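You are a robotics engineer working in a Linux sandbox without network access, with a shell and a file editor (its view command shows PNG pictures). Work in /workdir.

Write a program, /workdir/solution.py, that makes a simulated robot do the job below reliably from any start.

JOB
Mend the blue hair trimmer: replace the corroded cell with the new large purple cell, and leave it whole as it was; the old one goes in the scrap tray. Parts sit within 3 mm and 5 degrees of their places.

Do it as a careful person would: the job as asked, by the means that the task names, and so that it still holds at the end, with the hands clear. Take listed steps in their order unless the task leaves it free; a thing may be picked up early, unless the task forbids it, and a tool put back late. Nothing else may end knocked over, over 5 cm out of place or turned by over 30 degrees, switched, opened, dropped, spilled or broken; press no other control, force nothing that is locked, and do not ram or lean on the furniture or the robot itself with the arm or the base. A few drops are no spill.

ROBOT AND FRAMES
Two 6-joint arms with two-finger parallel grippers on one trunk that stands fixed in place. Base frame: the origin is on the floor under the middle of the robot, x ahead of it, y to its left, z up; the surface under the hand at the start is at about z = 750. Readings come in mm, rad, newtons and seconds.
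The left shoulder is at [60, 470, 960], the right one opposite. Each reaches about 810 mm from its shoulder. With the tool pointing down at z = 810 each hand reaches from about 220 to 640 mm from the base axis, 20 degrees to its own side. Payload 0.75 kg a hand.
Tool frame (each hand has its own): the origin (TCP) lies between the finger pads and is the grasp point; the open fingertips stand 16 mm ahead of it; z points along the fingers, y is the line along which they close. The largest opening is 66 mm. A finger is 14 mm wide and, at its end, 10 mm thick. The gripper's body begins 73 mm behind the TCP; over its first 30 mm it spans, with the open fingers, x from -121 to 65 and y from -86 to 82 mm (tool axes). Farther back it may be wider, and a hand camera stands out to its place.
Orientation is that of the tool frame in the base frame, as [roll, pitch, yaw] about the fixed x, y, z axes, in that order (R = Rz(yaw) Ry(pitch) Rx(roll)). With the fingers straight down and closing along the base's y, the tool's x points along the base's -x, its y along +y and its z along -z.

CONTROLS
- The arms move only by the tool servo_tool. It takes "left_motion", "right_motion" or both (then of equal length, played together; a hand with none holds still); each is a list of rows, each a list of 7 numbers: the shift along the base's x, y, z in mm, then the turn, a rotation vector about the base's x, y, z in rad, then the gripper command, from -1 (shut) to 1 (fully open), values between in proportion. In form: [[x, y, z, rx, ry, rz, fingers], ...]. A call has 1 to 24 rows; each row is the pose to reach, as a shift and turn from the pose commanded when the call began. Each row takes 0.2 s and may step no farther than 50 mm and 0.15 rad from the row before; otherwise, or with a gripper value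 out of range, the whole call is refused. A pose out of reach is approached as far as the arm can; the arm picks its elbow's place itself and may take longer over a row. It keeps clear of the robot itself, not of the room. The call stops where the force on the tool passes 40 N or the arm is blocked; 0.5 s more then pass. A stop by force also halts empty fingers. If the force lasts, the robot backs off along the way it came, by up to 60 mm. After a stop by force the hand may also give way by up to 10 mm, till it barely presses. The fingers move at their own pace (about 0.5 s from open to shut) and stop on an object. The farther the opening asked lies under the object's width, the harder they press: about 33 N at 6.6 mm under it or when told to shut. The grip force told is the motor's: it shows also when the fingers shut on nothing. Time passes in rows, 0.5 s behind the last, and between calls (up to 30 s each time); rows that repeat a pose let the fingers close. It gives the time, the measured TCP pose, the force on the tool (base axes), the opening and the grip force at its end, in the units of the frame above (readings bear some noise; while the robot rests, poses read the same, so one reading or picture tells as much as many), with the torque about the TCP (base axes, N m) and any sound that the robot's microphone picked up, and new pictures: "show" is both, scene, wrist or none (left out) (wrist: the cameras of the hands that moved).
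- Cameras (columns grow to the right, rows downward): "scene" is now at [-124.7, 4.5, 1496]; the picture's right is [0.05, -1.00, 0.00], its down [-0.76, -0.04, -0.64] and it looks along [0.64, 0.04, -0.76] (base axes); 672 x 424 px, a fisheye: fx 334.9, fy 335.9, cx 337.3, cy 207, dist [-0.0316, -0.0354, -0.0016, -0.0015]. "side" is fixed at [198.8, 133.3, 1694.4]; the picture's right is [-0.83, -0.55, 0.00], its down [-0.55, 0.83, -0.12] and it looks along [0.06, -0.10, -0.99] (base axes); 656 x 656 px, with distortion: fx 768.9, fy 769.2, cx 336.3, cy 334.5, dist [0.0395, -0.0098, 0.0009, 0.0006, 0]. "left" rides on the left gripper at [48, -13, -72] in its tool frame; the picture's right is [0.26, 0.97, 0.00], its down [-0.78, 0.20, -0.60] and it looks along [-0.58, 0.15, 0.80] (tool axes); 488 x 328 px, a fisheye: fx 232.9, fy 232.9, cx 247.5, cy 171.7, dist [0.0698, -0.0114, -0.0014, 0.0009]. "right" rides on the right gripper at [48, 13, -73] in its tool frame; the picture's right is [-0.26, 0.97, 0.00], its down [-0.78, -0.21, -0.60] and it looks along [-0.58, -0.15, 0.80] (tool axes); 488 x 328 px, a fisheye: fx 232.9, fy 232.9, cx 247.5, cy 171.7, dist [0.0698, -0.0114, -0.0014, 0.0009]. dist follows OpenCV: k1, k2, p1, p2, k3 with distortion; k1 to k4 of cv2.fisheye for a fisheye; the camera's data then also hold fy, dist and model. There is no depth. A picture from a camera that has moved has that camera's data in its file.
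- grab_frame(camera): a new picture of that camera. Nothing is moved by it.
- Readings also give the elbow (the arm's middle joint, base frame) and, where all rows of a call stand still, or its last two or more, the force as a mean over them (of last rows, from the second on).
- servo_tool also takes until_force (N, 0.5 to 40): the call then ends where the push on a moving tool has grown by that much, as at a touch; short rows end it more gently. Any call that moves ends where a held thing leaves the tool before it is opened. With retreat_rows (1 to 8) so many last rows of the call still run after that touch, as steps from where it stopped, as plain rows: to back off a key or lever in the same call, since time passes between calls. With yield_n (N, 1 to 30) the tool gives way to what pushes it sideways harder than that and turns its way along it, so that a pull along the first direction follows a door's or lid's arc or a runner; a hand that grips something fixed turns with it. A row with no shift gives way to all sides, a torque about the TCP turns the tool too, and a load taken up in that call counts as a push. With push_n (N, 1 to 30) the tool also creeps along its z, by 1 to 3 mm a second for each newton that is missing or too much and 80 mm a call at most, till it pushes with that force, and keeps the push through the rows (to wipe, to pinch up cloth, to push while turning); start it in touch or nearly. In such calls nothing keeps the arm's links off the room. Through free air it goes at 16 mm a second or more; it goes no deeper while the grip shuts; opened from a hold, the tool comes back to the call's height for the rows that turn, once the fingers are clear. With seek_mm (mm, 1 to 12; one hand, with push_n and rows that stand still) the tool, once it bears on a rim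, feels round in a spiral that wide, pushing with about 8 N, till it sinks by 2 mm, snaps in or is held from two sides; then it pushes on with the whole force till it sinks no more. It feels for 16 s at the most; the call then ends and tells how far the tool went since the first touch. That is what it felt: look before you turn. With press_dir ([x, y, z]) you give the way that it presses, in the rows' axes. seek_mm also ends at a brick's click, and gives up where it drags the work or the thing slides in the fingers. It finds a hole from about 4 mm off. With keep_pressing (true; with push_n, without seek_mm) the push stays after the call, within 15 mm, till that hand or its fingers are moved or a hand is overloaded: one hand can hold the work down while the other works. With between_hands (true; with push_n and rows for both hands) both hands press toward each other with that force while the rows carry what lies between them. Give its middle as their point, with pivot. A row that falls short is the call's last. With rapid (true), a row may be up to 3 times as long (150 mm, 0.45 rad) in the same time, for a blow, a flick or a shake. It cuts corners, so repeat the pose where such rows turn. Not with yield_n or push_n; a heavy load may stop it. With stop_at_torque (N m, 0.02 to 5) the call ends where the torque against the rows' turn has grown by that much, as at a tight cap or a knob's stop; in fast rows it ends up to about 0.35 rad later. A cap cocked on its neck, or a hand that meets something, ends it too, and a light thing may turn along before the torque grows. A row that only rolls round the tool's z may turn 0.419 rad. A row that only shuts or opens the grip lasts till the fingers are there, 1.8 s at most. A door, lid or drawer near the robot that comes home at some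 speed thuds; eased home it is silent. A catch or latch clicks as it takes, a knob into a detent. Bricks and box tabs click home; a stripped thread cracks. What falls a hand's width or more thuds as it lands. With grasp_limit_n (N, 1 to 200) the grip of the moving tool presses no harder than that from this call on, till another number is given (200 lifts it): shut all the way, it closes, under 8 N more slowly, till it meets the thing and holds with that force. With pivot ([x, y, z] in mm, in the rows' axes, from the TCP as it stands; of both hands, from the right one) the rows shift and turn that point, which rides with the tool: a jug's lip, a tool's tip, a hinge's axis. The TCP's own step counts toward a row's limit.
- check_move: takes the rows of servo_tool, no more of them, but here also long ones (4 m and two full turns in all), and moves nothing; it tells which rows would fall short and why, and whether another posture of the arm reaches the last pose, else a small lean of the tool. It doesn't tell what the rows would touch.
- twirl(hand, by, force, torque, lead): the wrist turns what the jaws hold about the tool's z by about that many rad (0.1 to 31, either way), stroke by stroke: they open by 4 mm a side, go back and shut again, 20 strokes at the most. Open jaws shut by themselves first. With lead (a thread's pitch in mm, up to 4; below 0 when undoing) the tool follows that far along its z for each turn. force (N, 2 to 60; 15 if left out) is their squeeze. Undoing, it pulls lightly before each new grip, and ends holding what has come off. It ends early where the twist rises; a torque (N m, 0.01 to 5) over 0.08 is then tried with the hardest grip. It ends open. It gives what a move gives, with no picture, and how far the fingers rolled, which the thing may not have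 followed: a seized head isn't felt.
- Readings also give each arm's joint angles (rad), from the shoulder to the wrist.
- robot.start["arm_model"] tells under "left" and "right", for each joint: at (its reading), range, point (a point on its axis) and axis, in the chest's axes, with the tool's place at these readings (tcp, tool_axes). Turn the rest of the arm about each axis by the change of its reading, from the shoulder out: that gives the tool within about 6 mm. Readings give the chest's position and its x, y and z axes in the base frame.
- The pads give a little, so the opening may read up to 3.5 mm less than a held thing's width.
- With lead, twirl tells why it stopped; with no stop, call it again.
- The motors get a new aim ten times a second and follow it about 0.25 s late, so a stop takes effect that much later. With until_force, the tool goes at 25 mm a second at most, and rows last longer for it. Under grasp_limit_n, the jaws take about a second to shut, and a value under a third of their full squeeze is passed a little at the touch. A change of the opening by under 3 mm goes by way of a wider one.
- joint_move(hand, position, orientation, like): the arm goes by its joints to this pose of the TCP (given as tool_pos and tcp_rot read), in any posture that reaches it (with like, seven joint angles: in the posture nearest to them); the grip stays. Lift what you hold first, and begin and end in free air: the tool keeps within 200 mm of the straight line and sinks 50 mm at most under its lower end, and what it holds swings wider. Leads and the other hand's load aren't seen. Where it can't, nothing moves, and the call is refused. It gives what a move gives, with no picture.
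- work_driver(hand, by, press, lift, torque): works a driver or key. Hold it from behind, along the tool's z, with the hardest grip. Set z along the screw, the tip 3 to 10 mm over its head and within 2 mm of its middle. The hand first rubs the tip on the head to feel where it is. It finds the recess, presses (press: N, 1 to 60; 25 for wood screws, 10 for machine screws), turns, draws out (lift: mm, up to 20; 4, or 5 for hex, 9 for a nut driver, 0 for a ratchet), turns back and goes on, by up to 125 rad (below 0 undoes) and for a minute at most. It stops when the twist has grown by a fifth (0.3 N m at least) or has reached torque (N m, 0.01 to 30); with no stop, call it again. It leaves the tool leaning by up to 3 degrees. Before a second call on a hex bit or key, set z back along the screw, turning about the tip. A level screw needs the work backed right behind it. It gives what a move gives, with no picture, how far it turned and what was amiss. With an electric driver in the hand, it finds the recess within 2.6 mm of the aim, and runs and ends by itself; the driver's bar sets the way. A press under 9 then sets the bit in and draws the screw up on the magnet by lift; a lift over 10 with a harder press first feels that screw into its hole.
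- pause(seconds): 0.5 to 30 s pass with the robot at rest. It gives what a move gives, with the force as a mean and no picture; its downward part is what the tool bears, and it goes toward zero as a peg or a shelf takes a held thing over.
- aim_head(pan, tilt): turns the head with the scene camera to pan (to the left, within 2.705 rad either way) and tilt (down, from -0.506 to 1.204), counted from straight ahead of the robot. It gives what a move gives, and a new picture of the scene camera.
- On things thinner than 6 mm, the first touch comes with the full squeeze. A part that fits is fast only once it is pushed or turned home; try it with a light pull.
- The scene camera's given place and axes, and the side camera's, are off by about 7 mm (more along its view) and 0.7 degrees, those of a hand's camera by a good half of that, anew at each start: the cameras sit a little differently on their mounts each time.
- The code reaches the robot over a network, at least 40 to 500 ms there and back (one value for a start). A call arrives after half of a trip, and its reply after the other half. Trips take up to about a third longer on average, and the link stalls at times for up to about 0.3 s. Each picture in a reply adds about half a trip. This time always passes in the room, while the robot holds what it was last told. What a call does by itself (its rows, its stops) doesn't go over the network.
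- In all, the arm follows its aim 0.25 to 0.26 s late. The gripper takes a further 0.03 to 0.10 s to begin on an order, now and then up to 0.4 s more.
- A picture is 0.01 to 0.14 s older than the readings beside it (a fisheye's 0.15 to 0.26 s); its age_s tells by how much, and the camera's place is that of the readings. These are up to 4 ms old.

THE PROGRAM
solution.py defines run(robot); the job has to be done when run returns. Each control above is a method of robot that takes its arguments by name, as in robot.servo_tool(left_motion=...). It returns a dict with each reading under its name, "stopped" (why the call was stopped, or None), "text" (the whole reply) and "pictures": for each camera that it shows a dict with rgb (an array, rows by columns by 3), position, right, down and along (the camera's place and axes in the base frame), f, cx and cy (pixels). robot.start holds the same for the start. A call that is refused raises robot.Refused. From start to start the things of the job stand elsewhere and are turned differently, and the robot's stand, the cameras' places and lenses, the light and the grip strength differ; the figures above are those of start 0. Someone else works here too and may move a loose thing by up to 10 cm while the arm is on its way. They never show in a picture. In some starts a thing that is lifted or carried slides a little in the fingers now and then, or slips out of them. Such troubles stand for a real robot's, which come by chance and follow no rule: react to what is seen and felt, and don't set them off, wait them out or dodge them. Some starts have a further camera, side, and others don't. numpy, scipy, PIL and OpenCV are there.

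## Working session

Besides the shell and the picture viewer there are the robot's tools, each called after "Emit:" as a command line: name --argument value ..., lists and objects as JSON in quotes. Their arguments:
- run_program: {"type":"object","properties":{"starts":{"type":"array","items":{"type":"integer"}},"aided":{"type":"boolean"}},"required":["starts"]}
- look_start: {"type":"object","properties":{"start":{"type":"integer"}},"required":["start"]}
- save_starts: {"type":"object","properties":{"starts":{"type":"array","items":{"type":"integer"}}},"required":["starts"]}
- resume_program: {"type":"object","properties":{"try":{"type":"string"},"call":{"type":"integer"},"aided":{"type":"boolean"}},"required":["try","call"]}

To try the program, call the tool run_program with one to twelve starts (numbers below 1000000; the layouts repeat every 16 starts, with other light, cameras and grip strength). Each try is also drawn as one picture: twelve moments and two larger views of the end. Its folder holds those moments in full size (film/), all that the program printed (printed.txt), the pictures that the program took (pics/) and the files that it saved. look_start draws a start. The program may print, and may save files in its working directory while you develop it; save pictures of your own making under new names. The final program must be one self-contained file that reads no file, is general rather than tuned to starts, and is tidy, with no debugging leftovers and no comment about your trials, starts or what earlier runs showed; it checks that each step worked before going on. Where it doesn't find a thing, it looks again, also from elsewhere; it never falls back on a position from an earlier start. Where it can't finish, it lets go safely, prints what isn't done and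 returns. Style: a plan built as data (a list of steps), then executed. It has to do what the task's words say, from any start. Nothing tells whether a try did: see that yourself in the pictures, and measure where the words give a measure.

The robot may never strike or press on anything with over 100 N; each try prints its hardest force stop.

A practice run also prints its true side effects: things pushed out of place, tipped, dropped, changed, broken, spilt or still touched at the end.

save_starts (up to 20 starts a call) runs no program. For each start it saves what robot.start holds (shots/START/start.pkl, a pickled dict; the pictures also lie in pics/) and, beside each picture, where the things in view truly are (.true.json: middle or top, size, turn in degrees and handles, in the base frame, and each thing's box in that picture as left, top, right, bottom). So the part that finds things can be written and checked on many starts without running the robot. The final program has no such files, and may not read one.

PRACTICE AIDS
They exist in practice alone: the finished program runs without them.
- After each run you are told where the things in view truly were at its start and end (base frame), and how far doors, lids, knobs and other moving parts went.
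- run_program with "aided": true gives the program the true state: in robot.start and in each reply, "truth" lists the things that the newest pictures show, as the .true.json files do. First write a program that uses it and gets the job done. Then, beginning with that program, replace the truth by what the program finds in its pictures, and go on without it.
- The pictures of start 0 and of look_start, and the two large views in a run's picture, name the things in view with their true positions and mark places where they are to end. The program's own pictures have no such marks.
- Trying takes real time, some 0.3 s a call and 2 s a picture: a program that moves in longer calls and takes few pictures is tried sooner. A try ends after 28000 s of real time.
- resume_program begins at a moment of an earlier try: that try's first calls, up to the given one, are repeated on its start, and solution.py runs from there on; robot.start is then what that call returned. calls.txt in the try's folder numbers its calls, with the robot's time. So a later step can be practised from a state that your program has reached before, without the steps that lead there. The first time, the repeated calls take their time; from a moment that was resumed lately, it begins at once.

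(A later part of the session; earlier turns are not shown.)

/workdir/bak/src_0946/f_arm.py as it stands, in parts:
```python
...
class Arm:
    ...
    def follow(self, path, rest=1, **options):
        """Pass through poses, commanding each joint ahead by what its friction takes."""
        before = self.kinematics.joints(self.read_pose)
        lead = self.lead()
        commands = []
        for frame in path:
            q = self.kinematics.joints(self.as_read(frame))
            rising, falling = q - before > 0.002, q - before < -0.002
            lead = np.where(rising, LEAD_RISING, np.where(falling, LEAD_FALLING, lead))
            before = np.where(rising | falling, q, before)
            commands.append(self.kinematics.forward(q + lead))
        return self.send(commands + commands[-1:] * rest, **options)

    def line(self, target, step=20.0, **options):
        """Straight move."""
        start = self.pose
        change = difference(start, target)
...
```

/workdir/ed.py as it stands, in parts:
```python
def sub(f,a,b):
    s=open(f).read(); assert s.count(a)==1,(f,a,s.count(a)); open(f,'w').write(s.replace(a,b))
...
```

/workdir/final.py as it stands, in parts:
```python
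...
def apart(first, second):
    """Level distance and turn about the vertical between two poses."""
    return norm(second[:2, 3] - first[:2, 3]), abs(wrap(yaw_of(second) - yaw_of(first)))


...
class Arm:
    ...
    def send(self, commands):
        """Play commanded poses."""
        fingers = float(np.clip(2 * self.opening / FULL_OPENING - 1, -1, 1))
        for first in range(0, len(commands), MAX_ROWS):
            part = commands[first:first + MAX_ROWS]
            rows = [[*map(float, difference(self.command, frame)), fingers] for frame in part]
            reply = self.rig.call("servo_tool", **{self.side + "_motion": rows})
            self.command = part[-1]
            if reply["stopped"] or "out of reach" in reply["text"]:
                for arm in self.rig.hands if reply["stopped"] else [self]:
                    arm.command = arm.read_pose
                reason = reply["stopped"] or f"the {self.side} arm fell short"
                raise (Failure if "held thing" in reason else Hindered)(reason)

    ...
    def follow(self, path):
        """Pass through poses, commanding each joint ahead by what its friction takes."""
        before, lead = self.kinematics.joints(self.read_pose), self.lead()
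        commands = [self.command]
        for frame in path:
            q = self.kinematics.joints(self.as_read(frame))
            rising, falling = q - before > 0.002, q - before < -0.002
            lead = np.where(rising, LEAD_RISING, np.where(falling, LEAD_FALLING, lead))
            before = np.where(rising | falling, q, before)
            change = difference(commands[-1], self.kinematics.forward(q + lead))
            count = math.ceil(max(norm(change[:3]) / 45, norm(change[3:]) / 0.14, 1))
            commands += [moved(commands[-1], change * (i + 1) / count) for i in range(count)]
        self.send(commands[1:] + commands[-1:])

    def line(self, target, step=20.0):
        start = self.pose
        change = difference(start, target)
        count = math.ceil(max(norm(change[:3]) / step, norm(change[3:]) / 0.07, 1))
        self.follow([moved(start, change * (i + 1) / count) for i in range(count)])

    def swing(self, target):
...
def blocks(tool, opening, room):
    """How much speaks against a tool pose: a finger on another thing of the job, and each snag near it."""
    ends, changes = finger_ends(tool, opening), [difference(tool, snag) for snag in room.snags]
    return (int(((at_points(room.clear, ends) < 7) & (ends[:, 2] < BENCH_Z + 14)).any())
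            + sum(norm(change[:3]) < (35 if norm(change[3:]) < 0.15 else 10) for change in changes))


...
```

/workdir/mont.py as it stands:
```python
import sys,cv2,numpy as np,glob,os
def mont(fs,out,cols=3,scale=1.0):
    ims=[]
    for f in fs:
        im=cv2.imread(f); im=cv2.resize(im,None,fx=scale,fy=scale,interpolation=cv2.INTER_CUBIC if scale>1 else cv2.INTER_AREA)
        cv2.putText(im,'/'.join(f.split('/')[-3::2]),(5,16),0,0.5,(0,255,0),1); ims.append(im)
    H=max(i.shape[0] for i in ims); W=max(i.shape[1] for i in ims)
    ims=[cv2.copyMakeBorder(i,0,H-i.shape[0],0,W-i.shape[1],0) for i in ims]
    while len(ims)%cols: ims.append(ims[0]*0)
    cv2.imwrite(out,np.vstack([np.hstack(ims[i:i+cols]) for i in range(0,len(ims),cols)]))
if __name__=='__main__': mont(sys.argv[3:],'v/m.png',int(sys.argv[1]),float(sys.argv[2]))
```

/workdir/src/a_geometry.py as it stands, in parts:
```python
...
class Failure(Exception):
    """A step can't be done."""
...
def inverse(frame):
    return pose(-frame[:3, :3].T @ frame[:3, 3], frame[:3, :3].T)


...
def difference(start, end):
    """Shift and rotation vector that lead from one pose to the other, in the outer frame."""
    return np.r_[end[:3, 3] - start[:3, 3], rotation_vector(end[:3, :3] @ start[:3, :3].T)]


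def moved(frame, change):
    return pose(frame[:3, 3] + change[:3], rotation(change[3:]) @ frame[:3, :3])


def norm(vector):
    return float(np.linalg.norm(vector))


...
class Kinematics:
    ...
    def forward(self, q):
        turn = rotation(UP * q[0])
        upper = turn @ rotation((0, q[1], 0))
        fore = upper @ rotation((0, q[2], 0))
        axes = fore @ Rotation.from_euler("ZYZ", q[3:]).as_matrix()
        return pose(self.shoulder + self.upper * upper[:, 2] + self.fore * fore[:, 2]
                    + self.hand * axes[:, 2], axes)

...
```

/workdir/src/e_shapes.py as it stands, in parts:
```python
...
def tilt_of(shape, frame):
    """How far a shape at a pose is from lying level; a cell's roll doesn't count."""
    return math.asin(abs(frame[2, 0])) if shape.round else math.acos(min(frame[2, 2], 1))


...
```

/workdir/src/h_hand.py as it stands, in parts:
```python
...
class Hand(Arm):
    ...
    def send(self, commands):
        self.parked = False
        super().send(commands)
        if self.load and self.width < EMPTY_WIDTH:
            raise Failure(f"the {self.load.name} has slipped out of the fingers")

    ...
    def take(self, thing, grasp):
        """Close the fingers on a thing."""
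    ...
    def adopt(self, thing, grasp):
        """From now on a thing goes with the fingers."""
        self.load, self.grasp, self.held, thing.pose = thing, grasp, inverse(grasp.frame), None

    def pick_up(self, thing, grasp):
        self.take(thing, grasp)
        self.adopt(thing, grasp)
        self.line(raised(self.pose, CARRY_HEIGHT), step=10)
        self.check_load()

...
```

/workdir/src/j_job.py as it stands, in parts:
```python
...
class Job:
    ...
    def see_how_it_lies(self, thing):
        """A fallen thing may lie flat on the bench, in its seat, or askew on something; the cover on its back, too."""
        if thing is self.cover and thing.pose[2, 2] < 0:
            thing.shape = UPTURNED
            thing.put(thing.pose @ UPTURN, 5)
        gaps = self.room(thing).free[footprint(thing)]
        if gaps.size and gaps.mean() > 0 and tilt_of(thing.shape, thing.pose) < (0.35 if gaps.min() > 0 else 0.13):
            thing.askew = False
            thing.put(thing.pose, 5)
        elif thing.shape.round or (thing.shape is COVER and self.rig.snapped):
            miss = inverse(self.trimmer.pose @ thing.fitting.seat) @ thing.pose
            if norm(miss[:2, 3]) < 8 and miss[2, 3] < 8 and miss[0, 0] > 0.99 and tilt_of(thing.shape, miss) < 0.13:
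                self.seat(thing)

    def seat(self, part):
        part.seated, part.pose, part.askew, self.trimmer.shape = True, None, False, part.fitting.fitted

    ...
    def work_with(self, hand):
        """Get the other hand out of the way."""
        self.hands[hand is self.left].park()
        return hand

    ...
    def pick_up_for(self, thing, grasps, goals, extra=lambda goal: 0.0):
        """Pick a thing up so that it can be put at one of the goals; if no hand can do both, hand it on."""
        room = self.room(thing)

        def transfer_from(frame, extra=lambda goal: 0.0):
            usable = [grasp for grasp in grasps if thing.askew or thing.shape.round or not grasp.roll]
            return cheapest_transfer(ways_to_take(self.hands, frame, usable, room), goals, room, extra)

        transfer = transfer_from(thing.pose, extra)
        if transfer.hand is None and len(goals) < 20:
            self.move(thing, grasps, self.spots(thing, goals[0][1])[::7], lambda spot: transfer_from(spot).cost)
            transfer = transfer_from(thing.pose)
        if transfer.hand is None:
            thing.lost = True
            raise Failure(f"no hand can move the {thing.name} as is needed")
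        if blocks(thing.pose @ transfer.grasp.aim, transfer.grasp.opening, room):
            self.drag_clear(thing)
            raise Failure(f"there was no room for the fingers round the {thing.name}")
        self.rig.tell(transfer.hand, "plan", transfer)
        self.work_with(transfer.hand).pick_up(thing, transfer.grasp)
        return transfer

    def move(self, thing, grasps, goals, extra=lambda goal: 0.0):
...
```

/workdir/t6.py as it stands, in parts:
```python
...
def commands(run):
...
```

View /workdir/v/m.png

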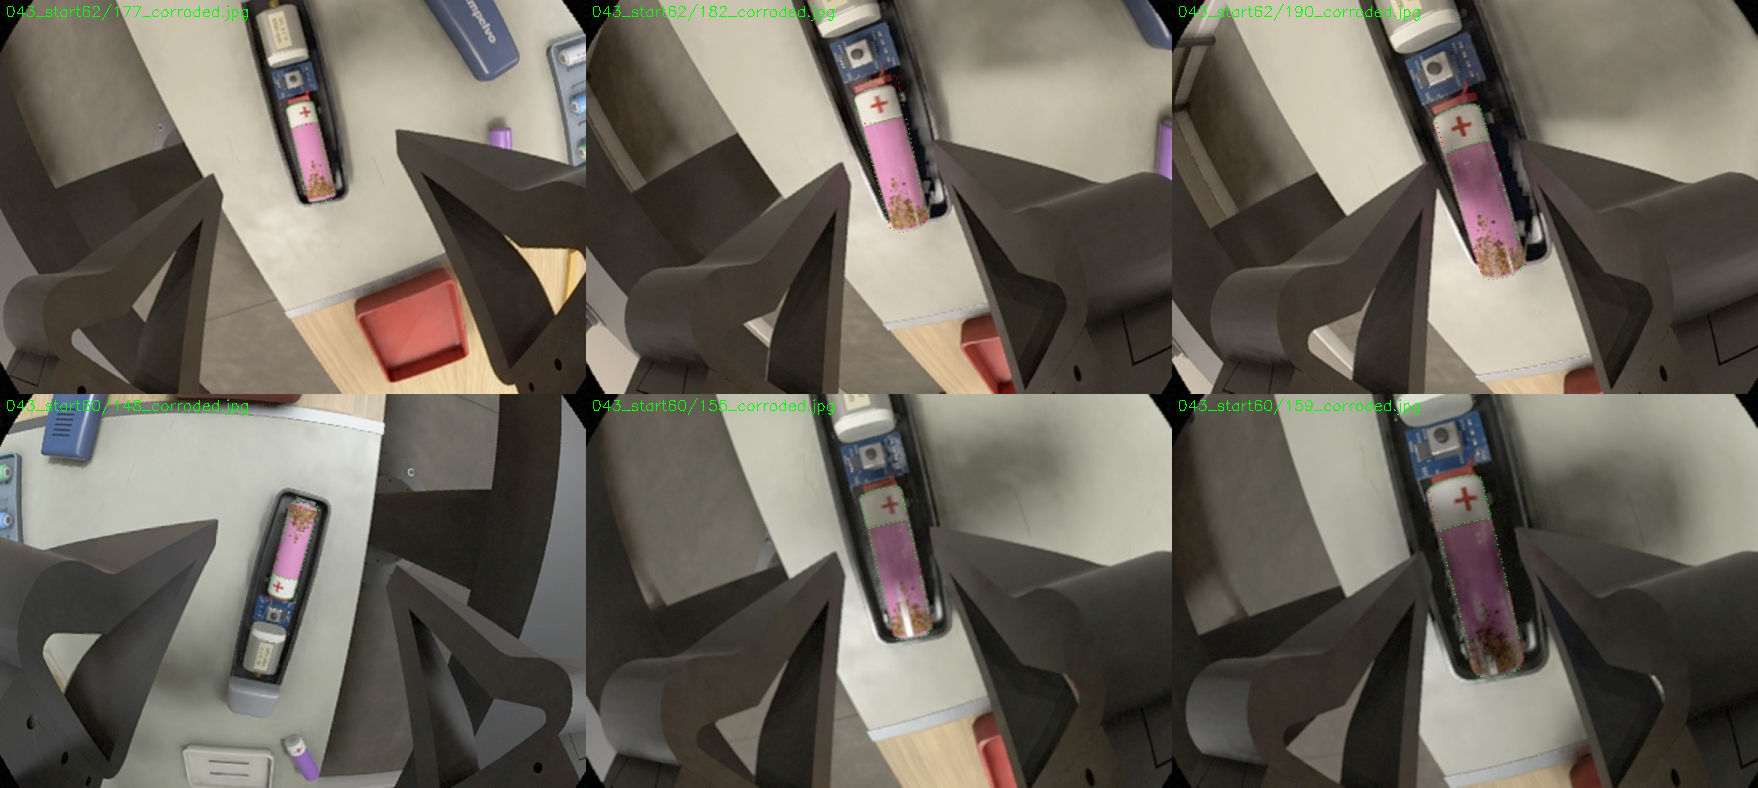

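```bash
cd /workdir && cat ed.py && cat > /tmp/e1.py <<'EOF'
from ed import *
sub(G,'''        """Play commanded poses."""
        fingers = float(np.clip(2 * self.opening / FULL_OPENING - 1, -1, 1))
        for first in range(0, len(commands), MAX_ROWS):
            part = commands[first:first + MAX_ROWS]
''','''        """Play commanded poses, in steps that a row can take."""
        fingers = float(np.clip(2 * self.opening / FULL_OPENING - 1, -1, 1))
        frames = [frame for start, end in zip([self.command] + commands, commands)
                  for frame in steps_between(start, end, 45, 0.14)]
        for first in range(0, len(frames), MAX_ROWS):
            part = frames[first:first + MAX_ROWS]
''')
sub(G,'''        commands = [self.command]
        for frame in path:''','''        commands = []
        for frame in path:''')
sub(G,'''            change = difference(commands[-1], self.kinematics.forward(q + lead))
            count = math.ceil(max(norm(change[:3]) / 45, norm(change[3:]) / 0.14, 1))
            commands += [moved(commands[-1], change * (i + 1) / count) for i in range(count)]
        self.send(commands[1:] + commands[-1:])

    def line(self, target, step=20.0):
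        start = self.pose
        change = difference(start, target)
        count = math.ceil(max(norm(change[:3]) / step, norm(change[3:]) / 0.07, 1))
        self.follow([moved(start, change * (i + 1) / count) for i in range(count)])
''','''            commands.append(self.kinematics.forward(q + lead))
        self.send(commands + commands[-1:])

    def line(self, target, step=20.0):
        self.follow(steps_between(self.pose, target, step, 0.07))
''')
sub(H,'''    def pick_up(self, thing, grasp):
        self.take(thing, grasp)
        self.adopt(thing, grasp)
''','''    def lift(self, thing, grasp):
        self.adopt(thing, grasp)
''')
sub(J,'''        elif thing.shape.round or (thing.shape is COVER and self.rig.snapped):
            miss = inverse(self.trimmer.pose @ thing.fitting.seat) @ thing.pose
            if norm(miss[:2, 3]) < 8 and miss[2, 3] < 8 and miss[0, 0] > 0.99 and tilt_of(thing.shape, miss) < 0.13:
                self.seat(thing)
''','''        elif self.rig.snapped and self.at_seat(thing):
            self.seat(thing)

    def at_seat(self, thing):
        """Whether a part lies along the trimmer, about at its seat."""
        if not isinstance(thing, Part) or thing.shape is UPTURNED:
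            return False
        miss = inverse(self.trimmer.pose @ thing.fitting.seat) @ thing.pose
        return norm(miss[:2, 3]) < 18 and abs(miss[0, 0]) > 0.95
''')
sub(J,'''        if blocks(thing.pose @ transfer.grasp.aim, transfer.grasp.opening, room):
''','''        if blocks(thing.pose @ transfer.grasp.aim, transfer.grasp.opening, room) and not self.at_seat(thing):
''')
sub(J,'''        self.work_with(transfer.hand).pick_up(thing, transfer.grasp)
        return transfer
''','''        self.work_with(transfer.hand).take(thing, transfer.grasp)
        if self.rig.snapped and self.at_seat(thing):
            self.seat(thing)
            raise Failure(f"the {thing.name} has snapped into its seat")
        transfer.hand.lift(thing, transfer.grasp)
        return transfer
''')
EOF
PYTHONPATH=/workdir python /tmp/e1.py; cat src/a_geometry.py
```

```text
def sub(f,a,b):
    s=open(f).read(); assert s.count(a)==1,(f,a,s.count(a)); open(f,'w').write(s.replace(a,b))
A,C,D,S,T,B,G,H,P,J=['src/'+n+'.py' for n in 'a_geometry c_camera d_fit e_shapes e_top f_belief g_arm h_hand i_plan j_job'.split()]
import itertools
import math
from collections import namedtuple

import cv2
import numpy as np
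from scipy import linalg, ndimage, optimize
from scipy.interpolate import CubicSpline
from scipy.spatial.transform import Rotation

# ---------------------------------------------------------------- geometry

BENCH_Z = 750.0
UP = np.array([0.0, 0.0, 1.0])
TOOL_DOWN = np.diag([-1.0, 1.0, -1.0])
FINGERTIPS = np.array([3.7, 0.0, 16.4])


class Failure(Exception):
    """A step can't be done."""


class Hindered(Failure):
    """An arm didn't get to where it was sent."""


def rotation(vector):
    return Rotation.from_rotvec(np.asarray(vector, float)).as_matrix()


def rotation_vector(matrix):
    return Rotation.from_matrix(matrix).as_rotvec()


def wrap(angle):
    return (angle + math.pi) % (2 * math.pi) - math.pi


def pose(position=(0, 0, 0), axes=None):
    result = np.eye(4)
    result[:3, 3] = position
    if axes is not None:
        result[:3, :3] = axes
    return result


def flat_pose(x, y, yaw, z=BENCH_Z):
    return pose((x, y, z), rotation(UP * yaw))


def tool_pose(position, heading, lean=0.0):
    """Fingers down, camera looking toward `heading`; a positive lean moves the wrist that way."""
    return pose(position, rotation(UP * heading) @ rotation((0, lean, 0)) @ TOOL_DOWN)


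def fingertips_at(position, heading, lean):
    """Like `tool_pose`, for the fingers' ends instead of the grasp point."""
    return tool_pose(position, heading, lean) @ pose(-FINGERTIPS)


def inverse(frame):
    return pose(-frame[:3, :3].T @ frame[:3, 3], frame[:3, :3].T)


def transform(frame, points):
    return np.asarray(points, float) @ frame[:3, :3].T + frame[:3, 3]


def shifted(frame, shift):
    return pose(frame[:3, 3] + shift, frame[:3, :3])


def raised(frame, height):
    return shifted(frame, UP * height)


def backed(tool, distance):
    return tool @ pose((0, 0, -distance))


def drawn_up(tool, distance):
    """A tool pose moved upward, square to the line along which the fingers close."""
    return shifted(tool, distance * unit(UP - tool[2, 1] * tool[:3, 1]))


def turned(frame, turn, point):
    """A pose turned by a rotation vector about a point."""
    return pose(point, rotation(turn)) @ pose(np.negative(point)) @ frame


def yaw_of(frame):
    return math.atan2(frame[1, 0], frame[0, 0])


def difference(start, end):
    """Shift and rotation vector that lead from one pose to the other, in the outer frame."""
    return np.r_[end[:3, 3] - start[:3, 3], rotation_vector(end[:3, :3] @ start[:3, :3].T)]


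def moved(frame, change):
    return pose(frame[:3, 3] + change[:3], rotation(change[3:]) @ frame[:3, :3])


def norm(vector):
    return float(np.linalg.norm(vector))


def unit(vectors):
    return vectors / (np.linalg.norm(vectors, axis=-1, keepdims=True) + 1e-12)


def apart(first, second):
    """Level distance and turn about the vertical between two poses."""
    return norm(second[:2, 3] - first[:2, 3]), abs(wrap(yaw_of(second) - yaw_of(first)))


def level_paths(start, end):
    """The two straight paths between tool poses that turn about the vertical: the short way round first."""
    short = wrap(yaw_of(end) - yaw_of(start))
    for turn in (short, short - math.copysign(2 * math.pi, short)):
        rest = difference(pose(start[:3, 3], rotation(UP * turn) @ start[:3, :3]), end)
        count = math.ceil(max(norm(rest[:3]) / 18, (abs(turn) + norm(rest[3:])) / 0.08, 1))
        yield [moved(pose(start[:3, 3], rotation(UP * turn * share) @ start[:3, :3]), rest * share)
               for share in np.arange(1, count + 1) / count]


class Kinematics:
    """Closed-form model of one arm: base yaw, shoulder, elbow, forearm roll, wrist, tool roll."""

    HAND_CORNERS = np.array([(2, 66, -69), (2, -66, -69), (45, 0, -68), (-108, 0, -88), (-2, 35, -23), (-2, -35, -23)])
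    TRUNK_EDGE = np.array([206, 839])  # the hand has to stay ahead of this x or above this z

    def __init__(self, start, hand):
        model = start["arm_model"][hand]
        points = np.array(model["point"]) + start["chest position"]
        tcp = np.array(model["tcp"]) + start["chest position"]
        self.shoulder = points[1]
        self.upper = norm(points[3] - points[1])
        self.fore = norm(points[5] - points[3])
        self.hand = norm(tcp - points[5])

    def forward(self, q):
        turn = rotation(UP * q[0])
        upper = turn @ rotation((0, q[1], 0))
        fore = upper @ rotation((0, q[2], 0))
        axes = fore @ Rotation.from_euler("ZYZ", q[3:]).as_matrix()
        return pose(self.shoulder + self.upper * upper[:, 2] + self.fore * fore[:, 2]
                    + self.hand * axes[:, 2], axes)

    def joints(self, frame):
        x, y, z = frame[:3, 3] - self.hand * frame[:3, 2] - self.shoulder
        cosine = (x * x + y * y + z * z - self.upper ** 2 - self.fore ** 2) / (2 * self.upper * self.fore)
        if abs(cosine) >= 1:
            raise Failure("a pose is out of reach")
        elbow = math.acos(cosine)
        shoulder = math.atan2(math.hypot(x, y), z) - math.atan2(
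            self.fore * math.sin(elbow), self.upper + self.fore * cosine)
        yaw = math.atan2(y, x)
        cy, sy, cp, sp = math.cos(yaw), math.sin(yaw), math.cos(shoulder + elbow), math.sin(shoulder + elbow)
        wrist = np.array([[cy * cp, sy * cp, -sp], [-sy, cy, 0], [cy * sp, sy * sp, cp]]) @ frame[:3, :3]
        return np.array([yaw, shoulder, elbow, math.atan2(wrist[1, 2], wrist[0, 2]),
                         math.atan2(math.hypot(wrist[0, 2], wrist[1, 2]), wrist[2, 2]),
                         math.atan2(wrist[2, 1], -wrist[2, 0])])

    def torques(self, q, force):
        """Joint torques (N m) with which the tool exerts a force (N)."""
        here = self.forward(q)[:3, 3]
        return np.array([(self.forward(q + 1e-4 * axis)[:3, 3] - here) @ force for axis in np.eye(6)]) * 10

    def margin(self, frame):
        """How far (rad, or 100 mm) a pose keeps from the arm's limits and the trunk; below 0 it is unusable."""
        slack = self.upper + self.fore - 4 - norm(frame[:3, 3] - self.hand * frame[:3, 2] - self.shoulder)
        if slack < -3:
            return -1.0
        q = self.joints(frame)
        gap = (transform(frame, self.HAND_CORNERS)[:, ::2] - self.TRUNK_EDGE).max(1).min()
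        return min(slack / 100, gap / 100, 1.38 - q[1], 2.6 - q[2], 1.9 - abs(q[3]), q[4] - 0.25, 2.12 - q[4],
                   2.97 - abs(q[5]))
```

```bash
cd /workdir && cat src/e_top.py
```

```text
# ---------------------------------------------------------------- searching the bench from above

MAP_STEP = 2.5
MAP_CORNER = np.array([170.0, -650.0])
MAP_POINTS = MAP_CORNER + MAP_STEP * np.moveaxis(np.mgrid[:220, :520], 0, -1)


def top_view(view, z):
    """Log colours of the level plane at a height, on the map's grid, and where the picture shows it."""
    pixels = view.project(transform(inverse(view.pose), np.dstack([MAP_POINTS, np.full(MAP_POINTS.shape[:2], z)])))
    return np.log(view.sample(view.rgb, pixels) + 8), view.sample(np.float32(view.hidden == 0), pixels) > 0.99


def likeness(colour, logs, shown):
    """How much (0 to 1) each point of a top view has the named colour."""
    red, blue = logs[..., 0] - logs[..., 1], logs[..., 2] - logs[..., 1]
    magenta = np.clip(np.minimum(red, blue) / 0.2, 0, 1)
    bluish = np.clip((blue - red + 0.2) / 0.3, 0, 1)
    measures = {
        "blue": lambda: (blue - red) / 0.3 - magenta,
        "black": lambda: np.maximum(np.minimum((np.percentile(logs[shown, 1], 70) - logs[..., 1] - 0.6) / 0.5,
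                                               (0.5 - blue + red) / 0.2), magenta),
        "grey": lambda: np.maximum((blue - red + 0.22) / 0.18, magenta),
        "purple": lambda: magenta * bluish,
        "pink": lambda: magenta * (1.2 - bluish),
        "red": lambda: np.minimum((red - 0.45) / 0.25, (blue + 0.7 * red) / 0.2 - 0.5) - magenta,
        "white": lambda: (logs.min(2) - cv2.blur(logs.min(2), (15, 15))) / 0.3,
    }
    return np.float32(np.clip(measures[colour](), 0, 1) * shown)


def colour_at(view, seen, middle, reaches):
    """The log colour of a level patch of a thing; not a number if it is mostly hidden."""
    pixels = view.project(transform(seen, lattice(reaches, (3, 3, 1))[None] + middle))
    shown = view.sample(np.float32(view.hidden == 0), pixels) > 0.99
    return np.median(np.log(view.sample(view.rgb, pixels)[shown] + 8), 0) if shown.mean() > 0.3 else np.full(3, np.nan)


def miscoloured(view, shape, seen):
    """Whether the colours speak against a fit that the edges allow.

    The two cells differ only in colour; the closed trimmer's blue has to stop at the nose, not at the tail.
    """
    if shape.round:
        return likeness(shape.colour, colour_at(view, seen, (9, 0, 0), (21, 3, 0)), True) < 0.4
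    if shape is not CLOSED:
        return False
    nose, front, back, tail = (colour_at(view, seen, (x, 0, 26.5), (6, 12, 0)) @ (-1, 0, 1)
                               for x in (-71, -50, 55, 76))
    return front - nose < 0.06 or back - tail > 0.25


def covered(points, first, last, half_width):
    """Which points, given in a thing's frame, lie on a rectangle along its x."""
    return (points[..., 0] >= first) & (points[..., 0] <= last) & (np.abs(points[..., 1]) <= half_width)


def within(distance, point):
    """The map's points that lie within a distance of a point."""
    return np.linalg.norm(MAP_POINTS - point[:2], axis=2) < distance


def mean_over(grid, mask):
    return cv2.filter2D(grid, -1, np.float32(mask / mask.sum()), borderType=cv2.BORDER_REPLICATE)


def sightings(view, shape, region, count):
    """Where in a region a picture shows a shape's colours, the likeliest first: a pose for each way round."""
    colour, first, last, half_width, height = shape.body
    logs, shown = top_view(view, shape.rest_z + height)
    body, half_length = likeness(colour, logs, shown), (last - first) / 2
    possible = np.where(shown, body, np.float32(0.15))
    size = int(math.hypot(half_length + 15, half_width + 15) / MAP_STEP)
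    offsets = MAP_STEP * np.moveaxis(np.mgrid[-size:size + 1, -size:size + 1], 0, -1)
    best, yaws = np.zeros_like(body), np.zeros_like(body)
    for yaw in np.radians(range(0, 180, 5)):
        points = offsets @ rotation(UP * yaw)[:2, :2]
        inner = covered(points, -half_length, half_length, half_width)
        around = (covered(points, -half_length - 14, half_length + 14, half_width + 14)
                  & ~covered(points, -half_length - 4, half_length + 4, half_width + 4))
        score = (mean_over(possible, inner) - 1.5 * mean_over(body, around)) * region
        yaws[score > best] = yaw
        best = np.maximum(best, score)

    def marked(frame):
        local = (MAP_POINTS - frame[:2, 3]) @ frame[:2, :2]
        return likeness(shape.mark[0], logs, shown)[covered(local, *shape.mark[1:])].sum() if shape.mark else 0

    found = []
    while len(found) < count and best.max() > 0.2:
        index = np.unravel_index(best.argmax(), best.shape)
        both = [flat_pose(*MAP_POINTS[index], yaws[index] + turn, shape.rest_z) @ pose((-(first + last) / 2, 0, 0))
                for turn in (0, math.pi)]
        found.append(sorted(both, key=marked, reverse=True))
        best[within(half_length + 20, MAP_POINTS[index])] = 0
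    return found


def blueness(view):
    """How blue (1) or not (-1) each pixel of a hand's picture is, beside the grey of the fingers."""
    ratio = np.log((view.rgb[..., 2] + 8) / (view.rgb[..., 0] + 8))
    return np.clip((ratio - np.median(ratio[view.hidden > 0]) - 0.3) / 0.15, -1, 1)


def fallen_pose(views, shape, guess):
    """The pose of the cover or the closed trimmer, whichever way up it lies, from several pictures of a hand.

    From starts all the way round, the cover's outline is moved onto the blue. The edges and the white button
    choose among the results.
    """
    hull, button = COVER.hull[::2] - COVER.middle, lattice((6, 3, 0), (3, 3, 1)) + BUTTON.points.mean(0)
    blues = [cv2.morphologyEx(cv2.medianBlur(blueness(view), 3), cv2.MORPH_CLOSE, np.ones((13, 13)))
             * (view.hidden == 0) for view in views]
    scale = np.array([1, 1, 1, 0.01, 0.01, 0.01])

    def mismatch(change, start):
        total = 0.0
        for view, blue in zip(views, blues):
            pixels = view.project(transform(inverse(view.pose) @ moved(start, change * scale), hull))
            mask = cv2.fillConvexPoly(np.zeros_like(view.hidden), cv2.convexHull(np.int32(pixels + 0.5)), 1)
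            total -= cv2.mean(blue, mask)[0] * cv2.countNonZero(mask)
        return total

    def merit(view, result):
        blue = view.sample(blueness(view) * (view.hidden == 0), view.project(transform(result.seen, button[None])))
        return result.count * result.share - 20 * blue.mean() * BUTTON.curve(result.seen)[1].all()

    results = []
    for yaw, roll in itertools.product((0, math.pi), np.radians(range(0, 360, 45))):
        start = raised(guess, 10) @ pose(COVER.middle, rotation(UP * yaw) @ rotation((roll, 0, 0)))
        change = optimize.minimize(mismatch, np.zeros(6), (start,), "Nelder-Mead", options=dict(
            initial_simplex=12 * np.eye(7, 6), xatol=0.5, fatol=20, maxfev=400)).x
        frame = moved(start, change * scale) @ pose(-COVER.middle)
        fits = [best_fit(view, shape.edges, inverse(view.pose) @ frame, (5, 5, 5, 0.15, 0.06, 0.05),
                         lattice((4, 4, 4), (2, 2, 2))) for view in views]
        results.append((sum(map(merit, views, fits)), views[-1].pose @ fits[-1].seen))
    return max(results, key=lambda result: result[0])[1]


def bare_bench(view):
    """The map's points that show bare bench: large, bright, even areas and the joints between them."""
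    logs, shown = top_view(view, BENCH_Z + 4)
    logs = cv2.GaussianBlur(logs, (0, 0), 0.8)
    slope = np.hypot(*np.gradient(logs, axis=(0, 1))).max(2)
    warm = logs[..., 2] - logs[..., 0] < 0.05
    even = shown & warm & (slope < 0.035) & (logs[..., 1] > np.percentile(logs[shown, 1], 80) - 0.8)
    labels, _ = ndimage.label(ndimage.binary_opening(even, iterations=2))
    largest = np.argsort(-np.bincount(labels.ravel(), minlength=3)[1:])[:2] + 1
    gaps = [ndimage.distance_transform_edt(labels != label) if (labels == label).sum() > 2500
            else np.full(labels.shape, 99.0) for label in largest]
    bare = (np.minimum(*gaps) <= 2) | (gaps[0] + gaps[1] <= 11)
    specks, _ = ndimage.label(~bare)
    return bare | (np.bincount(specks.ravel())[specks] < 40)


def at_points(grid, points):
    """A map's values at points."""
    index = np.clip(np.round((points[..., :2] - MAP_CORNER) / MAP_STEP).astype(int), 0, np.array(grid.shape) - 1)
    return grid[index[..., 0], index[..., 1]]


def footprint(thing, border=0.0):
    """The map's points that a thing stands over, or that lie within so many mm of it."""
    corners = (transform(thing.pose, thing.shape.hull)[:, :2] - MAP_CORNER) / MAP_STEP
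    mask = np.zeros(MAP_POINTS.shape[:2], np.uint8)
    cv2.fillConvexPoly(mask, cv2.convexHull(np.int32(np.round(corners[:, ::-1]))), 1)
    return ndimage.distance_transform_edt(mask == 0) * MAP_STEP <= border


class Room:
    """How much free bench there is round each point: what is bare, less the given things and taken places."""

    def __init__(self, bare, things, taken, snags):
        self.snags = snags
        for point in taken:
            bare = bare & ~within(60, point)
        clear = np.ones_like(bare)
        for thing in things:
            clear &= ~footprint(thing)
        depth = ndimage.distance_transform_edt
        self.free, self.clear = (MAP_STEP * (depth(mask) - depth(~mask)) for mask in (bare & clear, clear))

    def spots(self, shape, near, shunned=None):
        """(cost, pose) of the free places for a shape that leave room to work on the thing `shunned`.

        Cheap ones are roomy, like the pose `near`, toward the middle of the bench, and reached over free bench.
        """
        low, high = shape.hull.min(0), shape.hull.max(0)
        free = np.where(footprint(shunned, high[1] + 33), 0, self.free) if shunned else self.free
        spine = np.linspace(low[0] + high[1], high[0] - high[1], 7)
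        ways = lattice((400, 600, 0), (20, 20, 1))[:, :2]
        places, lengths = near[:2, 3] + ways, np.linalg.norm(ways, axis=1)
        passed = transform(near, np.outer(spine, (1, 0, 0)))[:, :2] + np.linspace(0, ways, 12)[:, :, None]
        costs = (lengths * (1 / 120 + (at_points(self.free, passed).min(2) < high[1]).mean(0) / 90)
                 + (np.maximum(np.abs(places[:, 1]) - 180, 0) / 60) ** 2)
        for turn in np.radians(range(-180, 180, 10)):
            axes = rotation(UP * (yaw_of(near) + turn))
            gaps = at_points(free, places[:, None] + spine[:, None] * axes[:2, 0]).min(1) - high[1]
            totals = costs + abs(turn) + (np.maximum(45 - gaps, 0) / 12) ** 2
            for place, cost in zip(places[gaps > 8], totals[gaps > 8]):
                yield cost, pose((*place, shape.rest_z), axes)
```

```bash
cd /workdir && cat > /tmp/e2.py <<'EOF'
from ed import *
sub(A,'''def level_paths(start, end):''','''def steps_between(start, end, longest, widest):
    """Evenly spaced poses that lead on from one pose to another, at most so many mm and rad apart."""
    change = difference(start, end)
    count = math.ceil(max(norm(change[:3]) / longest, norm(change[3:]) / widest, 1))
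    return [moved(start, change * share) for share in np.arange(1, count + 1) / count]


def level_paths(start, end):''')
EOF
PYTHONPATH=/workdir python /tmp/e2.py; python build.py; awk 'length>119' src/*.py; grep -n "pick_up\b\|pick_up(" src/*.py dev.py; cat header.txt; cat build.py
for s in 68 69 71 64; do echo == $s; grep -E "^Trouble|^Done|^Not done|^END" runs/043_start$s/out.txt | cut -c1-150; done
```

```text
1880 lines; longest 119
"""Replace the corroded cell of the blue hair trimmer with the new purple one.

The head camera tells roughly where things lie. The hands' cameras then fit edge models to them, which
also corrects the arms' readings. The job is the list PLAN at the end of this file.
"""
import glob,re
src=''.join(open(f).read() for f in sorted(glob.glob('/workdir/src/*.py')))
src=re.sub(r'\n    def (note|tell)\(self, \*details\):\n        pass\n','',src)
src=''.join(l for l in src.splitlines(True) if not re.search(r'rig\.(note|tell)\(',l))
head=open('/workdir/header.txt').read()
open('/workdir/final.py','w').write(head+src)
print(len((head+src).splitlines()),'lines; longest',max(map(len,src.splitlines())))
== 68
Trouble: DROP corroded cell [102] from [339.2 -30.7 808.8] -> [335, -28, 767] y-107.0 t1
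Trouble: the held thing left the tool
Trouble: DROP new cell [177] from [267.3 -45.6 806.6] -> [264, -41, 759] y135.0 t15
Trouble: the held thing left the tool
Trouble: DROP cover [282] from [ 425.5 -158.2  788.8] -> [414, -170, 760] y-104.0 t0
Trouble: the held thing left the tool
Trouble: DROP cover [316] from [ 426.9 -156.9  781.1] -> [423, -174, 760] y-106.0 t0
Trouble: the held thing left the tool
Trouble: the cover doesn't snap in
Trouble: something is in the way of the cover
Done: the trimmer has its new cell and is closed; the corroded cell is in the scrap tray.
END calls 486 t 850.6 real 1269 cpu 154
== 69
Trouble: DROP trimmer [26] from [408.5  22.1 778.5] -> [405, 19, 764] y-118.0 t0
Trouble: the held thing left the tool
Trouble: DROP cover [115] from [512.8 -27.2 753.7] -> [510, -60, 760] y-88.0 t0
Trouble: the held thing left the tool
Trouble: DROP cover [251] from [518.1 -30.9 785.7] -> [512, -61, 760] y-97.0 t0
Trouble: the held thing left the tool
Done: the trimmer has its new cell and is closed; the corroded cell is in the scrap tray.
END calls 332 t 619.5 real 910 cpu 109
== 71
Trouble: DROP trimmer [24] from [354.7  84.  786.1] -> [356, 77, 764] y-127.0 t0
Trouble: the held thing left the tool
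Trouble: DROP cover [110] from [297.1  83.8 780.3] -> [326, 47, 760] y-94.0 t0
Trouble: the held thing left the tool
Trouble: the cover isn't where it was
Trouble: the trimmer lies elsewhere
Trouble: there was no room for the fingers round the cover
Trouble: the trimmer isn't where it was
Trouble: there was no room for the fingers round the cover
Trouble: DROP corroded cell [271] from [ 333.2 -121.6  785.4] -> [333, -132, 763] y90.0 t1
Trouble: the held thing left the tool
Trouble: DROP cover [368] from [319.6  78.2 784.7] -> [326, 45, 760] y-100.0 t0
Trouble: the held thing left the tool
Trouble: the fingers don't get round the cover
Done: the trimmer has its new cell and is closed; the corroded cell is in the scrap tray.
END calls 489 t 1018.2 real 1529 cpu 268
== 64
Done: the trimmer has its new cell and is closed; the corroded cell is in the scrap tray.
END calls 292 t 522.6 real 811 cpu 85
```

```bash
cd /workdir && sed -n '/DROP cover \[110\]/,/STEP scrap/p' runs/043_start71/out.txt | cut -c1-165 | sed 's/ err=.*//' | head -70
```

```text
Trouble: DROP cover [110] from [297.1  83.8 780.3] -> [326, 47, 760] y-94.0 t0
Trouble: the held thing left the tool
[122] see l cover 0.81/103 at [336.7  89.2 745.6] -92.3 d=[-0.4 -0.4 -0.6] [-2.1 -1.9 -0.6]
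[122] STUDY True [333.2  70.7 763.1] rpy [  8.1   5.1 -92.3] true [326, 47, 760] y-94.0 t0
[122] plan l wide cost 11.5 at [-44.   0.  16.] axis [-2.5  0.  -9.7] roll 0.2 open 66.0 goal [296.7  69.2] 88
[124] see l cover 0.82/110 at [334.7  86.7 740.1] -93.1 d=[ 3.1 -2.6 -5. ] [-6.4 -2.  -0.7]
[126] see l cover 0.27/43 at [341.8  80.5 752.6] -99.5 d=[ 5.1  7.8 12.6] [-1.7 -1.5 -6.4]
Trouble: the cover isn't where it was
[138] see l cover 0.97/123 at [289.9 111.5 742.9] -99.0 d=[-0.  0. -0.] [ 0.1 -0.   0. ]
[138] STUDY True [286.9  93.7 761.2] rpy [  0.5   3.2 -99. ] true [284, 75, 760] y-99.0 t0
STEP scrap_old_cell log 138 t 253.1
```

```bash
cd /workdir && sed -n '/STEP scrap/,/DROP corroded/p' runs/043_start71/out.txt | cut -c1-165 | sed 's/ err=.*//' | head -50
```

```text
STEP scrap_old_cell log 138 t 253.1
[141] see l loaded 0.75/239 at [379.3  66.5 750.8] -96.8 d=[-2.  -0.4  0.8] [ 2.1  0.7 -1. ]
[143] see l loaded 0.78/370 at [378.9  64.6 750. ] -96.5 d=[ 0.  -0.6 -0. ] [-2.6  1.6 -0.4]
[147] see l loaded 0.72/55 at [262.   73.7 784.2] -87.0 d=[   3.7 -117.8   34.2] [ 0.4 -0.3  9.3]
Trouble: the trimmer lies elsewhere
[154] see l cover 1.00/109 at [302.8 117.  725.8] -98.2 d=[ -7.5  11.9 -14.5] [4.1 4.9 0.6]
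[157] see l cover 1.00/95 at [288.4 110.4 740.9] -98.6 d=[ 0.9 -2.6  0.6] [2.2 0.6 0.2]
[166] dragged l t=344.9 e=[3.9 1.4 3.5] [-0.6 -1.5 -0.6] F=[-3.1 -7.  11.2] w=0.0 m=0.31
Trouble: there was no room for the fingers round the cover
[181] see l cover 0.80/99 at [346.5 100.  739.3] -96.7 d=[-0.   0.  -0.2] [-0.2 -0.4 -0.2]
[181] STUDY True [344.1  83.5 758.8] rpy [  1.4  -1.  -96.7] true [335, 63, 760] y-97.0 t0
[181] plan r wide cost 20.7 at [30.   0.   4.5] axis [  0.   0. -10.] roll 0 open 55 goal [449.7 -25. ] -75
[185] see r loaded 0.10/34 at [233.9  69.  751.1] -92.1 d=[  4.5 -16.3   1.1] [ 0.5 -0.2 -7.6]
Trouble: the trimmer isn't where it was
[190] see l loaded 0.11/39 at [238.3  55.4 752.2] -92.3 d=[ 18.4 -13.3   2.2] [ 0.   0.4 -7.8]
[196] see l loaded 0.78/295 at [385.   68.6 747.1] -97.8 d=[-5.6  3.7 -2.9] [9.4 0.3 2.2]
[199] see l cover 0.92/110 at [334.6  97.8 743.6] -97.5 d=[  3.6 -11.6   3.3] [-3.5 -0.  -0.7]
[202] see l cover 0.91/86 at [346.1  99.7 739.8] -96.8 d=[-0.2  0.7 -0.5] [-2.6 -0.2  0.1]
[210] dragged l t=473.0 e=[1.1 0.9 4.2] [ 0.3 -1.7  1.6] F=[ 4.3  7.5 11.4] w=0.0 m=0.16
Trouble: there was no room for the fingers round the cover
[225] see l cover 0.99/123 at [303.  104.9 739.2] -97.6 d=[ 0.   0.2 -0.2] [ 0.3 -0.1 -0.1]
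[225] STUDY True [300.5  88.2 758.5] rpy [  0.7  -0.3 -97.6] true [286, 67, 760] y-98.0 t0
[228] see l loaded 0.79/243 at [386.4  65.6 753.4] -98.1 d=[2.3 5.  3.4] [ 2.2 -2.   0.3]
[230] see l loaded 0.78/368 at [384.   68.4 749.7] -98.8 d=[-0.1  1.3 -0.3] [-3.   1.1 -0.4]
[234] see l loaded 0.69/359 at [383.3  68.6 751. ] -98.0 d=[-0.4  0.1  1. ] [-1. -0.  0.]
[234] at grasp l t=543.3 e=[ 0.5  0.  -0.1] [-0.1 -0.   0.1] F=[-0.6 -0.7  1.6] w=65.6 m=0.40
[235] gripped l t=555.3 e=[ 1.8  1.1 -2.5] [ 0.1 -0.2  0.1] F=[0.9 2.1 2. ] w=45.0 m=0.40
[238] see r loaded 0.88/258 at [376.8  65.4 750.6] -97.7 d=[ 3.7 -6.   0.6] [-0.8  0.7  0.4]
[241] see r loaded 0.89/271 at [382.3  66.8 750.3] -98.5 d=[0.4 0.5 0.3] [-0.9 -0.2 -0.4]
[247] see r loaded 0.84/290 at [382.   67.  750.9] -98.3 d=[0.2 0.1 0.9] [ 0.6 -0.2 -0.2]
[247] at grasp r t=575.1 e=[ 0.5 -0.  -0.1] [-0.2 -0.  -0.1] F=[ 2.5 -1.   5.6] w=18.5 m=0.34
[248] gripped r t=578.6 e=[ 0.3 -0.1 -0.5] [-0.2  0.1 -0.1] F=[ 3.2 -0.3 10.1] w=16.2 m=0.33
[249] pull 5 r t=579.9 e=[ 0.3 -2.   0.6] [-0.4 -0.4 -0. ] F=[-4.7  1.3 -6.1] w=16.2 m=0.33
[250] pull 10 r t=581.2 e=[ 0.6 -2.6  2.8] [-0.1 -0.5  0.1] F=[-10.1   4.8  -6.9] w=16.2 m=0.34
[251] !! t=582.6 ['heard: pop']
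[251] pull 16 r t=582.6 e=[ 1.2  0.7 13.2] [-0.  -0.2  0.3] F=[-1.   0.8 -3.8] w=16.2 m=0.36
[252] pull 24 r t=584.0 e=[ 0.4  0.7 20.8] [-0.  -0.   0.3] F=[-1.9  1.7 -3. ] w=16.2 m=0.37
[253] pull 45.0 r t=585.7 e=[ 0.7 -0.6 41.8] [-0.  -0.1  0.2] F=[-0.6  0.8 -3.4] w=16.2 m=0.41
[261] held r corroded 0.81/54 d=[-1.8  0.6  2.8] [ 0.   0.9 -0.1] w=16.2
[261] plan r wide cost 0.0 at [-7.3 -0.6 -8.9] axis [-2.3 -0.  -9.7] roll 0.0 open 19 goal [ 330.  -127.5] 90
[264] see r scrap 1.00/87 at [ 330.4 -122.2  748.3] 89.7 d=[ 5.3 -0.4 -1.7] [ 0.4  0.4 -0.3]
[266] held r corroded 0.72/46 d=[ 0.3  0.3 -1.5] [ 0.  -0.5  0.5] w=16.2
Trouble: DROP corroded cell [271] from [ 333.2 -121.6  785.4] -> [333, -132, 763] y90.0 t1
```

```bash
cd /workdir && python mont.py 3 0.6 runs/043_start71/ov/{143_loaded,147_loaded,154_cover}.jpg; cat src/d_fit.py src/c_camera.py
```

```text
# ---------------------------------------------------------------- fitting shapes to pictures

def densify(line, spacing=1.0):
    along = np.r_[0, np.cumsum(np.linalg.norm(np.diff(line[:, :3], axis=0), axis=1))]
    places = np.linspace(0, along[-1], int(along[-1] / spacing) + 2)
    return np.stack([np.interp(places, along, column) for column in line.T], 1)


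class Solid:
    """A convex part. Its outline is an edge, across which the colour changes by `tint` going in."""

    def __init__(self, points, tint=None, behind=()):
        self.points, self.tint, self.behind = np.asarray(points, float), tint, behind

    def curve(self, seen):
        rays = unit(transform(seen, self.points))
        axis = unit(unit(rays.min(0) + rays.max(0)) + unit(rays.mean(0)))
        side = unit(np.cross(axis, (0.3, 0.9, -0.3)))
        flat = rays @ np.stack([side, np.cross(axis, side)], 1) / np.maximum(rays @ axis, 0.02)[:, None]
        order = cv2.convexHull(flat.astype(np.float32), returnPoints=False)[:, 0]
        points = densify(self.points[np.r_[order, order[0]]])
        return points, np.ones(len(points), bool)

    def mask(self, view, seen):
        image = np.zeros(view.rgb.shape[:2], np.uint8)
        pixels = view.project(transform(seen, self.curve(seen)[0]))
        return cv2.fillPoly(image, [np.round(pixels).astype(np.int32)], 1)


class Seam:
    """A line on a surface; seen from outside, the colour to its right differs by `tint`."""

    def __init__(self, points, normals, tint, behind=()):
        line = densify(np.hstack([points, np.broadcast_to(normals, np.shape(points))]))
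        self.points, self.normals, self.tint, self.behind = line[:, :3], unit(line[:, 3:]), tint, behind

    def curve(self, seen):
        toward_camera = unit(inverse(seen)[:3, 3] - self.points)
        return self.points, (toward_camera * self.normals).sum(1) > 0.25


def edge_points(view, features, seen):
    """Points about 4 pixels apart on the visible edges: 3-D places, image normals, tints."""
    height, width = view.hidden.shape
    found = []
    for feature in features:
        points, visible = feature.curve(seen)
        pixels = view.project(transform(seen, points))
        steps = np.gradient(pixels, axis=0)
        along = np.cumsum(np.linalg.norm(steps, axis=1))
        visible = visible & (np.diff(along // 4, prepend=0) > 0)
        blocked = view.hidden
        for solid in feature.behind:
            blocked = blocked | cv2.dilate(solid.mask(view, seen), np.ones((3, 3)))
        column, row = np.round(pixels).astype(int).T
        visible &= (column > 2) & (column < width - 3) & (row > 2) & (row < height - 3)
        visible[visible] = blocked[row[visible], column[visible]] == 0
        normals = unit(steps[visible]) @ np.array([[0, 1], [-1, 0]])
        tints = np.tile(feature.tint if feature.tint is not None else (0, 0, 0), (visible.sum(), 1))
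        found.append(np.hstack([points[visible], normals, tints]))
    found = np.vstack(found)
    return found[:, :3], found[:, 3:5], found[:, 5:]


def match_edges(view, pixels, normals, tints, reach):
    """How far along each normal the best edge lies, and how much it counts (0 to 1)."""
    offsets = np.arange(-reach - 1.5, reach + 1.51, 0.5)
    tangents = normals[:, ::-1] * (1, -1)
    lines = pixels[:, None] + offsets[None, :, None] * normals[:, None]
    colours = sum(view.sample(view.tone, lines + side * tangents[:, None]) for side in (-1.3, 0, 1.3)) / 3
    change = colours[:, 4:] - colours[:, :-4]
    offsets = offsets[2:-2]
    strength = np.where(tints.any(1)[:, None], np.einsum("nkc,nc->nk", change, tints),
                        np.linalg.norm(change, axis=2) / 1.7)
    before, middle, after = strength[:, :-2], strength[:, 1:-1], strength[:, 2:]
    peaks = (middle > before) & (middle >= after) & (middle > 0)
    merit = peaks * np.sqrt(np.abs(middle)) * np.exp(-0.5 * (offsets[1:-1] / (0.7 * reach)) ** 2)
    rows, best = np.arange(len(pixels)), merit.argmax(1)
    before, middle, after = before[rows, best], middle[rows, best], after[rows, best]
    fraction = 0.5 * (before - after) / np.minimum(before - 2 * middle + after, -1e-6)
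    weights = peaks[rows, best] * np.clip((middle - 0.25) / 0.9, 0, 1)
    return offsets[1:-1][best] + 0.5 * np.clip(fraction, -1, 1), weights


Fit = namedtuple("Fit", "seen share count information")


def fit(view, features, guess, spread):
    """Refine a thing's pose in the camera's frame.

    `spread` is how uncertain the guess is: three shifts and three turns in the thing's own axes.
    Gives the pose, the share and number of its edges that were found, and what they tell of it.
    """
    seen = guess
    stiffness = np.diag(1 / np.asarray(spread, float) ** 2)
    for reach in (7, 5, 4, 3, 3, 2.5):
        points, normals, tints = edge_points(view, features, seen)
        if len(points) < 10:
            return Fit(guess, 0.0, 0, None)
        pixels = view.project(transform(seen, points))
        offsets, weights = match_edges(view, pixels, normals, tints, reach)
        slopes = np.stack([((view.project(transform(seen, points + 0.1 * axis)) - pixels) * normals).sum(1)
                           for axis in np.eye(3)], 1) / 0.1
        jacobian = np.hstack([slopes, np.cross(points, slopes)])
        pull = difference(np.eye(4), inverse(seen) @ guess)
        step = np.zeros(6)
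        for scale in np.array([0.6, 0.4, 0.3, 0.25, 0.25]) * reach:
            misses = offsets - jacobian @ step
            trust = weights / (1 + (misses / scale) ** 2) ** 2 / max(1.0, scale) ** 2
            step = np.linalg.solve(jacobian.T * trust @ jacobian + stiffness,
                                   jacobian.T * trust @ offsets + stiffness @ pull)
        seen = seen @ moved(np.eye(4), step)
    good = (weights > 0.2) & (np.abs(offsets - jacobian @ step) < 1.2)
    return Fit(seen, good.sum() / max(len(good), 40), int(good.sum()), jacobian.T * trust @ jacobian)


def best_fit(view, features, guess, spread, shifts, yaws=(0.0,)):
    """Like `fit`, but first looks for the thing at these shifts and yaws from the guess."""
    points, normals, tints = edge_points(view, features, guess)
    tinted = np.flatnonzero(tints.any(1))
    if len(tinted) < 12:
        return Fit(guess, 0.0, 0, None)
    chosen = tinted[::max(1, len(tinted) // 60)]
    points, normals, tints = points[chosen], normals[chosen], tints[chosen]
    contrast = []
    for yaw in yaws:
        pixels = view.project(transform(guess, points @ rotation(UP * yaw).T + shifts[:, None]))
        change = view.sample(view.tone, pixels + 3 * normals) - view.sample(view.tone, pixels - 3 * normals)
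        contrast.append(np.clip((change * tints).sum(2), -1, 2).mean(1))
    contrast = np.array(contrast)
    best = Fit(guess, 0.0, 0, None)
    for nudge in (None, None, None, (0, 0, 5), (0, 0, -5), (0, 2, 0), (0, -2, 0)):
        if nudge is None:
            turn, place = np.unravel_index(contrast.argmax(), contrast.shape)
            contrast[:, np.linalg.norm(shifts - shifts[place], axis=1) < 4] = -9
            start = pose(shifts[place], rotation(UP * yaws[turn]))
        else:
            so_far = inverse(guess) @ best.seen
            start = pose(so_far[:3, 3] + nudge, rotation(UP * yaw_of(so_far)))
        best = max(best, fit(view, features, guess @ start, spread), key=lambda result: result.share)
        if best.share > 0.88 or (nudge and best.share < 0.4):
            break
    return best


def lattice(reaches, steps):
    """A grid of shifts about zero."""
    axes = [np.arange(-(reach // step), reach // step + 1) * step for reach, step in zip(reaches, steps)]
    return np.stack(np.meshgrid(*axes), -1).reshape(-1, 3)


# ---------------------------------------------------------------- cameras

class View:
    """A picture with its lens model and the camera's pose as the robot reads it."""

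    def __init__(self, picture):
        self.rgb = picture["rgb"].astype(np.float32)
        self.tone = np.sqrt(self.rgb + 4)
        axes = np.array([picture["right"], picture["down"], picture["along"]], float).T
        self.pose = pose(picture["position"], Rotation.from_matrix(axes).as_matrix())
        self.focal = np.array([picture["f"], picture.get("fy", picture["f"])], float)
        self.centre = np.array([picture["cx"], picture["cy"]], float)
        self.dist = np.r_[np.array(picture.get("dist", ()), float), np.zeros(5)][:5]
        self.fisheye = picture.get("model") == "fisheye"
        self.hidden = np.zeros(self.rgb.shape[:2], np.uint8)

    def hide(self, solid, frame):
        """Leave out of account what a solid at a pose covers."""
        self.hidden |= cv2.dilate(solid.mask(self, inverse(self.pose) @ frame), np.ones((9, 9)))

    def project(self, points):
        """Pixels of points given in the camera's frame."""
        x, y, z = np.moveaxis(points, -1, 0)
        k = self.dist
        if self.fisheye:
            radius = np.hypot(x, y) + 1e-9
            angle = np.minimum(np.arctan2(radius, z), 1.45)
            a = angle * angle
            scale = angle * (1 + a * (k[0] + a * (k[1] + a * (k[2] + a * k[3])))) / radius
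            u, v = x * scale, y * scale
        else:
            x, y = x / np.maximum(z, 1), y / np.maximum(z, 1)
            a = np.minimum(x * x + y * y, 1.5)
            scale = 1 + a * (k[0] + a * (k[1] + a * k[4]))
            u = x * scale + 2 * k[2] * x * y + k[3] * (a + 2 * x * x)
            v = y * scale + k[2] * (a + 2 * y * y) + 2 * k[3] * x * y
        return np.stack([u, v], -1) * self.focal + self.centre

    def sample(self, image, pixels, outside=0):
        """Values of an image at a 2-D array of pixel positions."""
        return cv2.remap(image, pixels.astype(np.float32), None, cv2.INTER_LINEAR,
                         borderMode=cv2.BORDER_CONSTANT, borderValue=(outside,) * 3)
```

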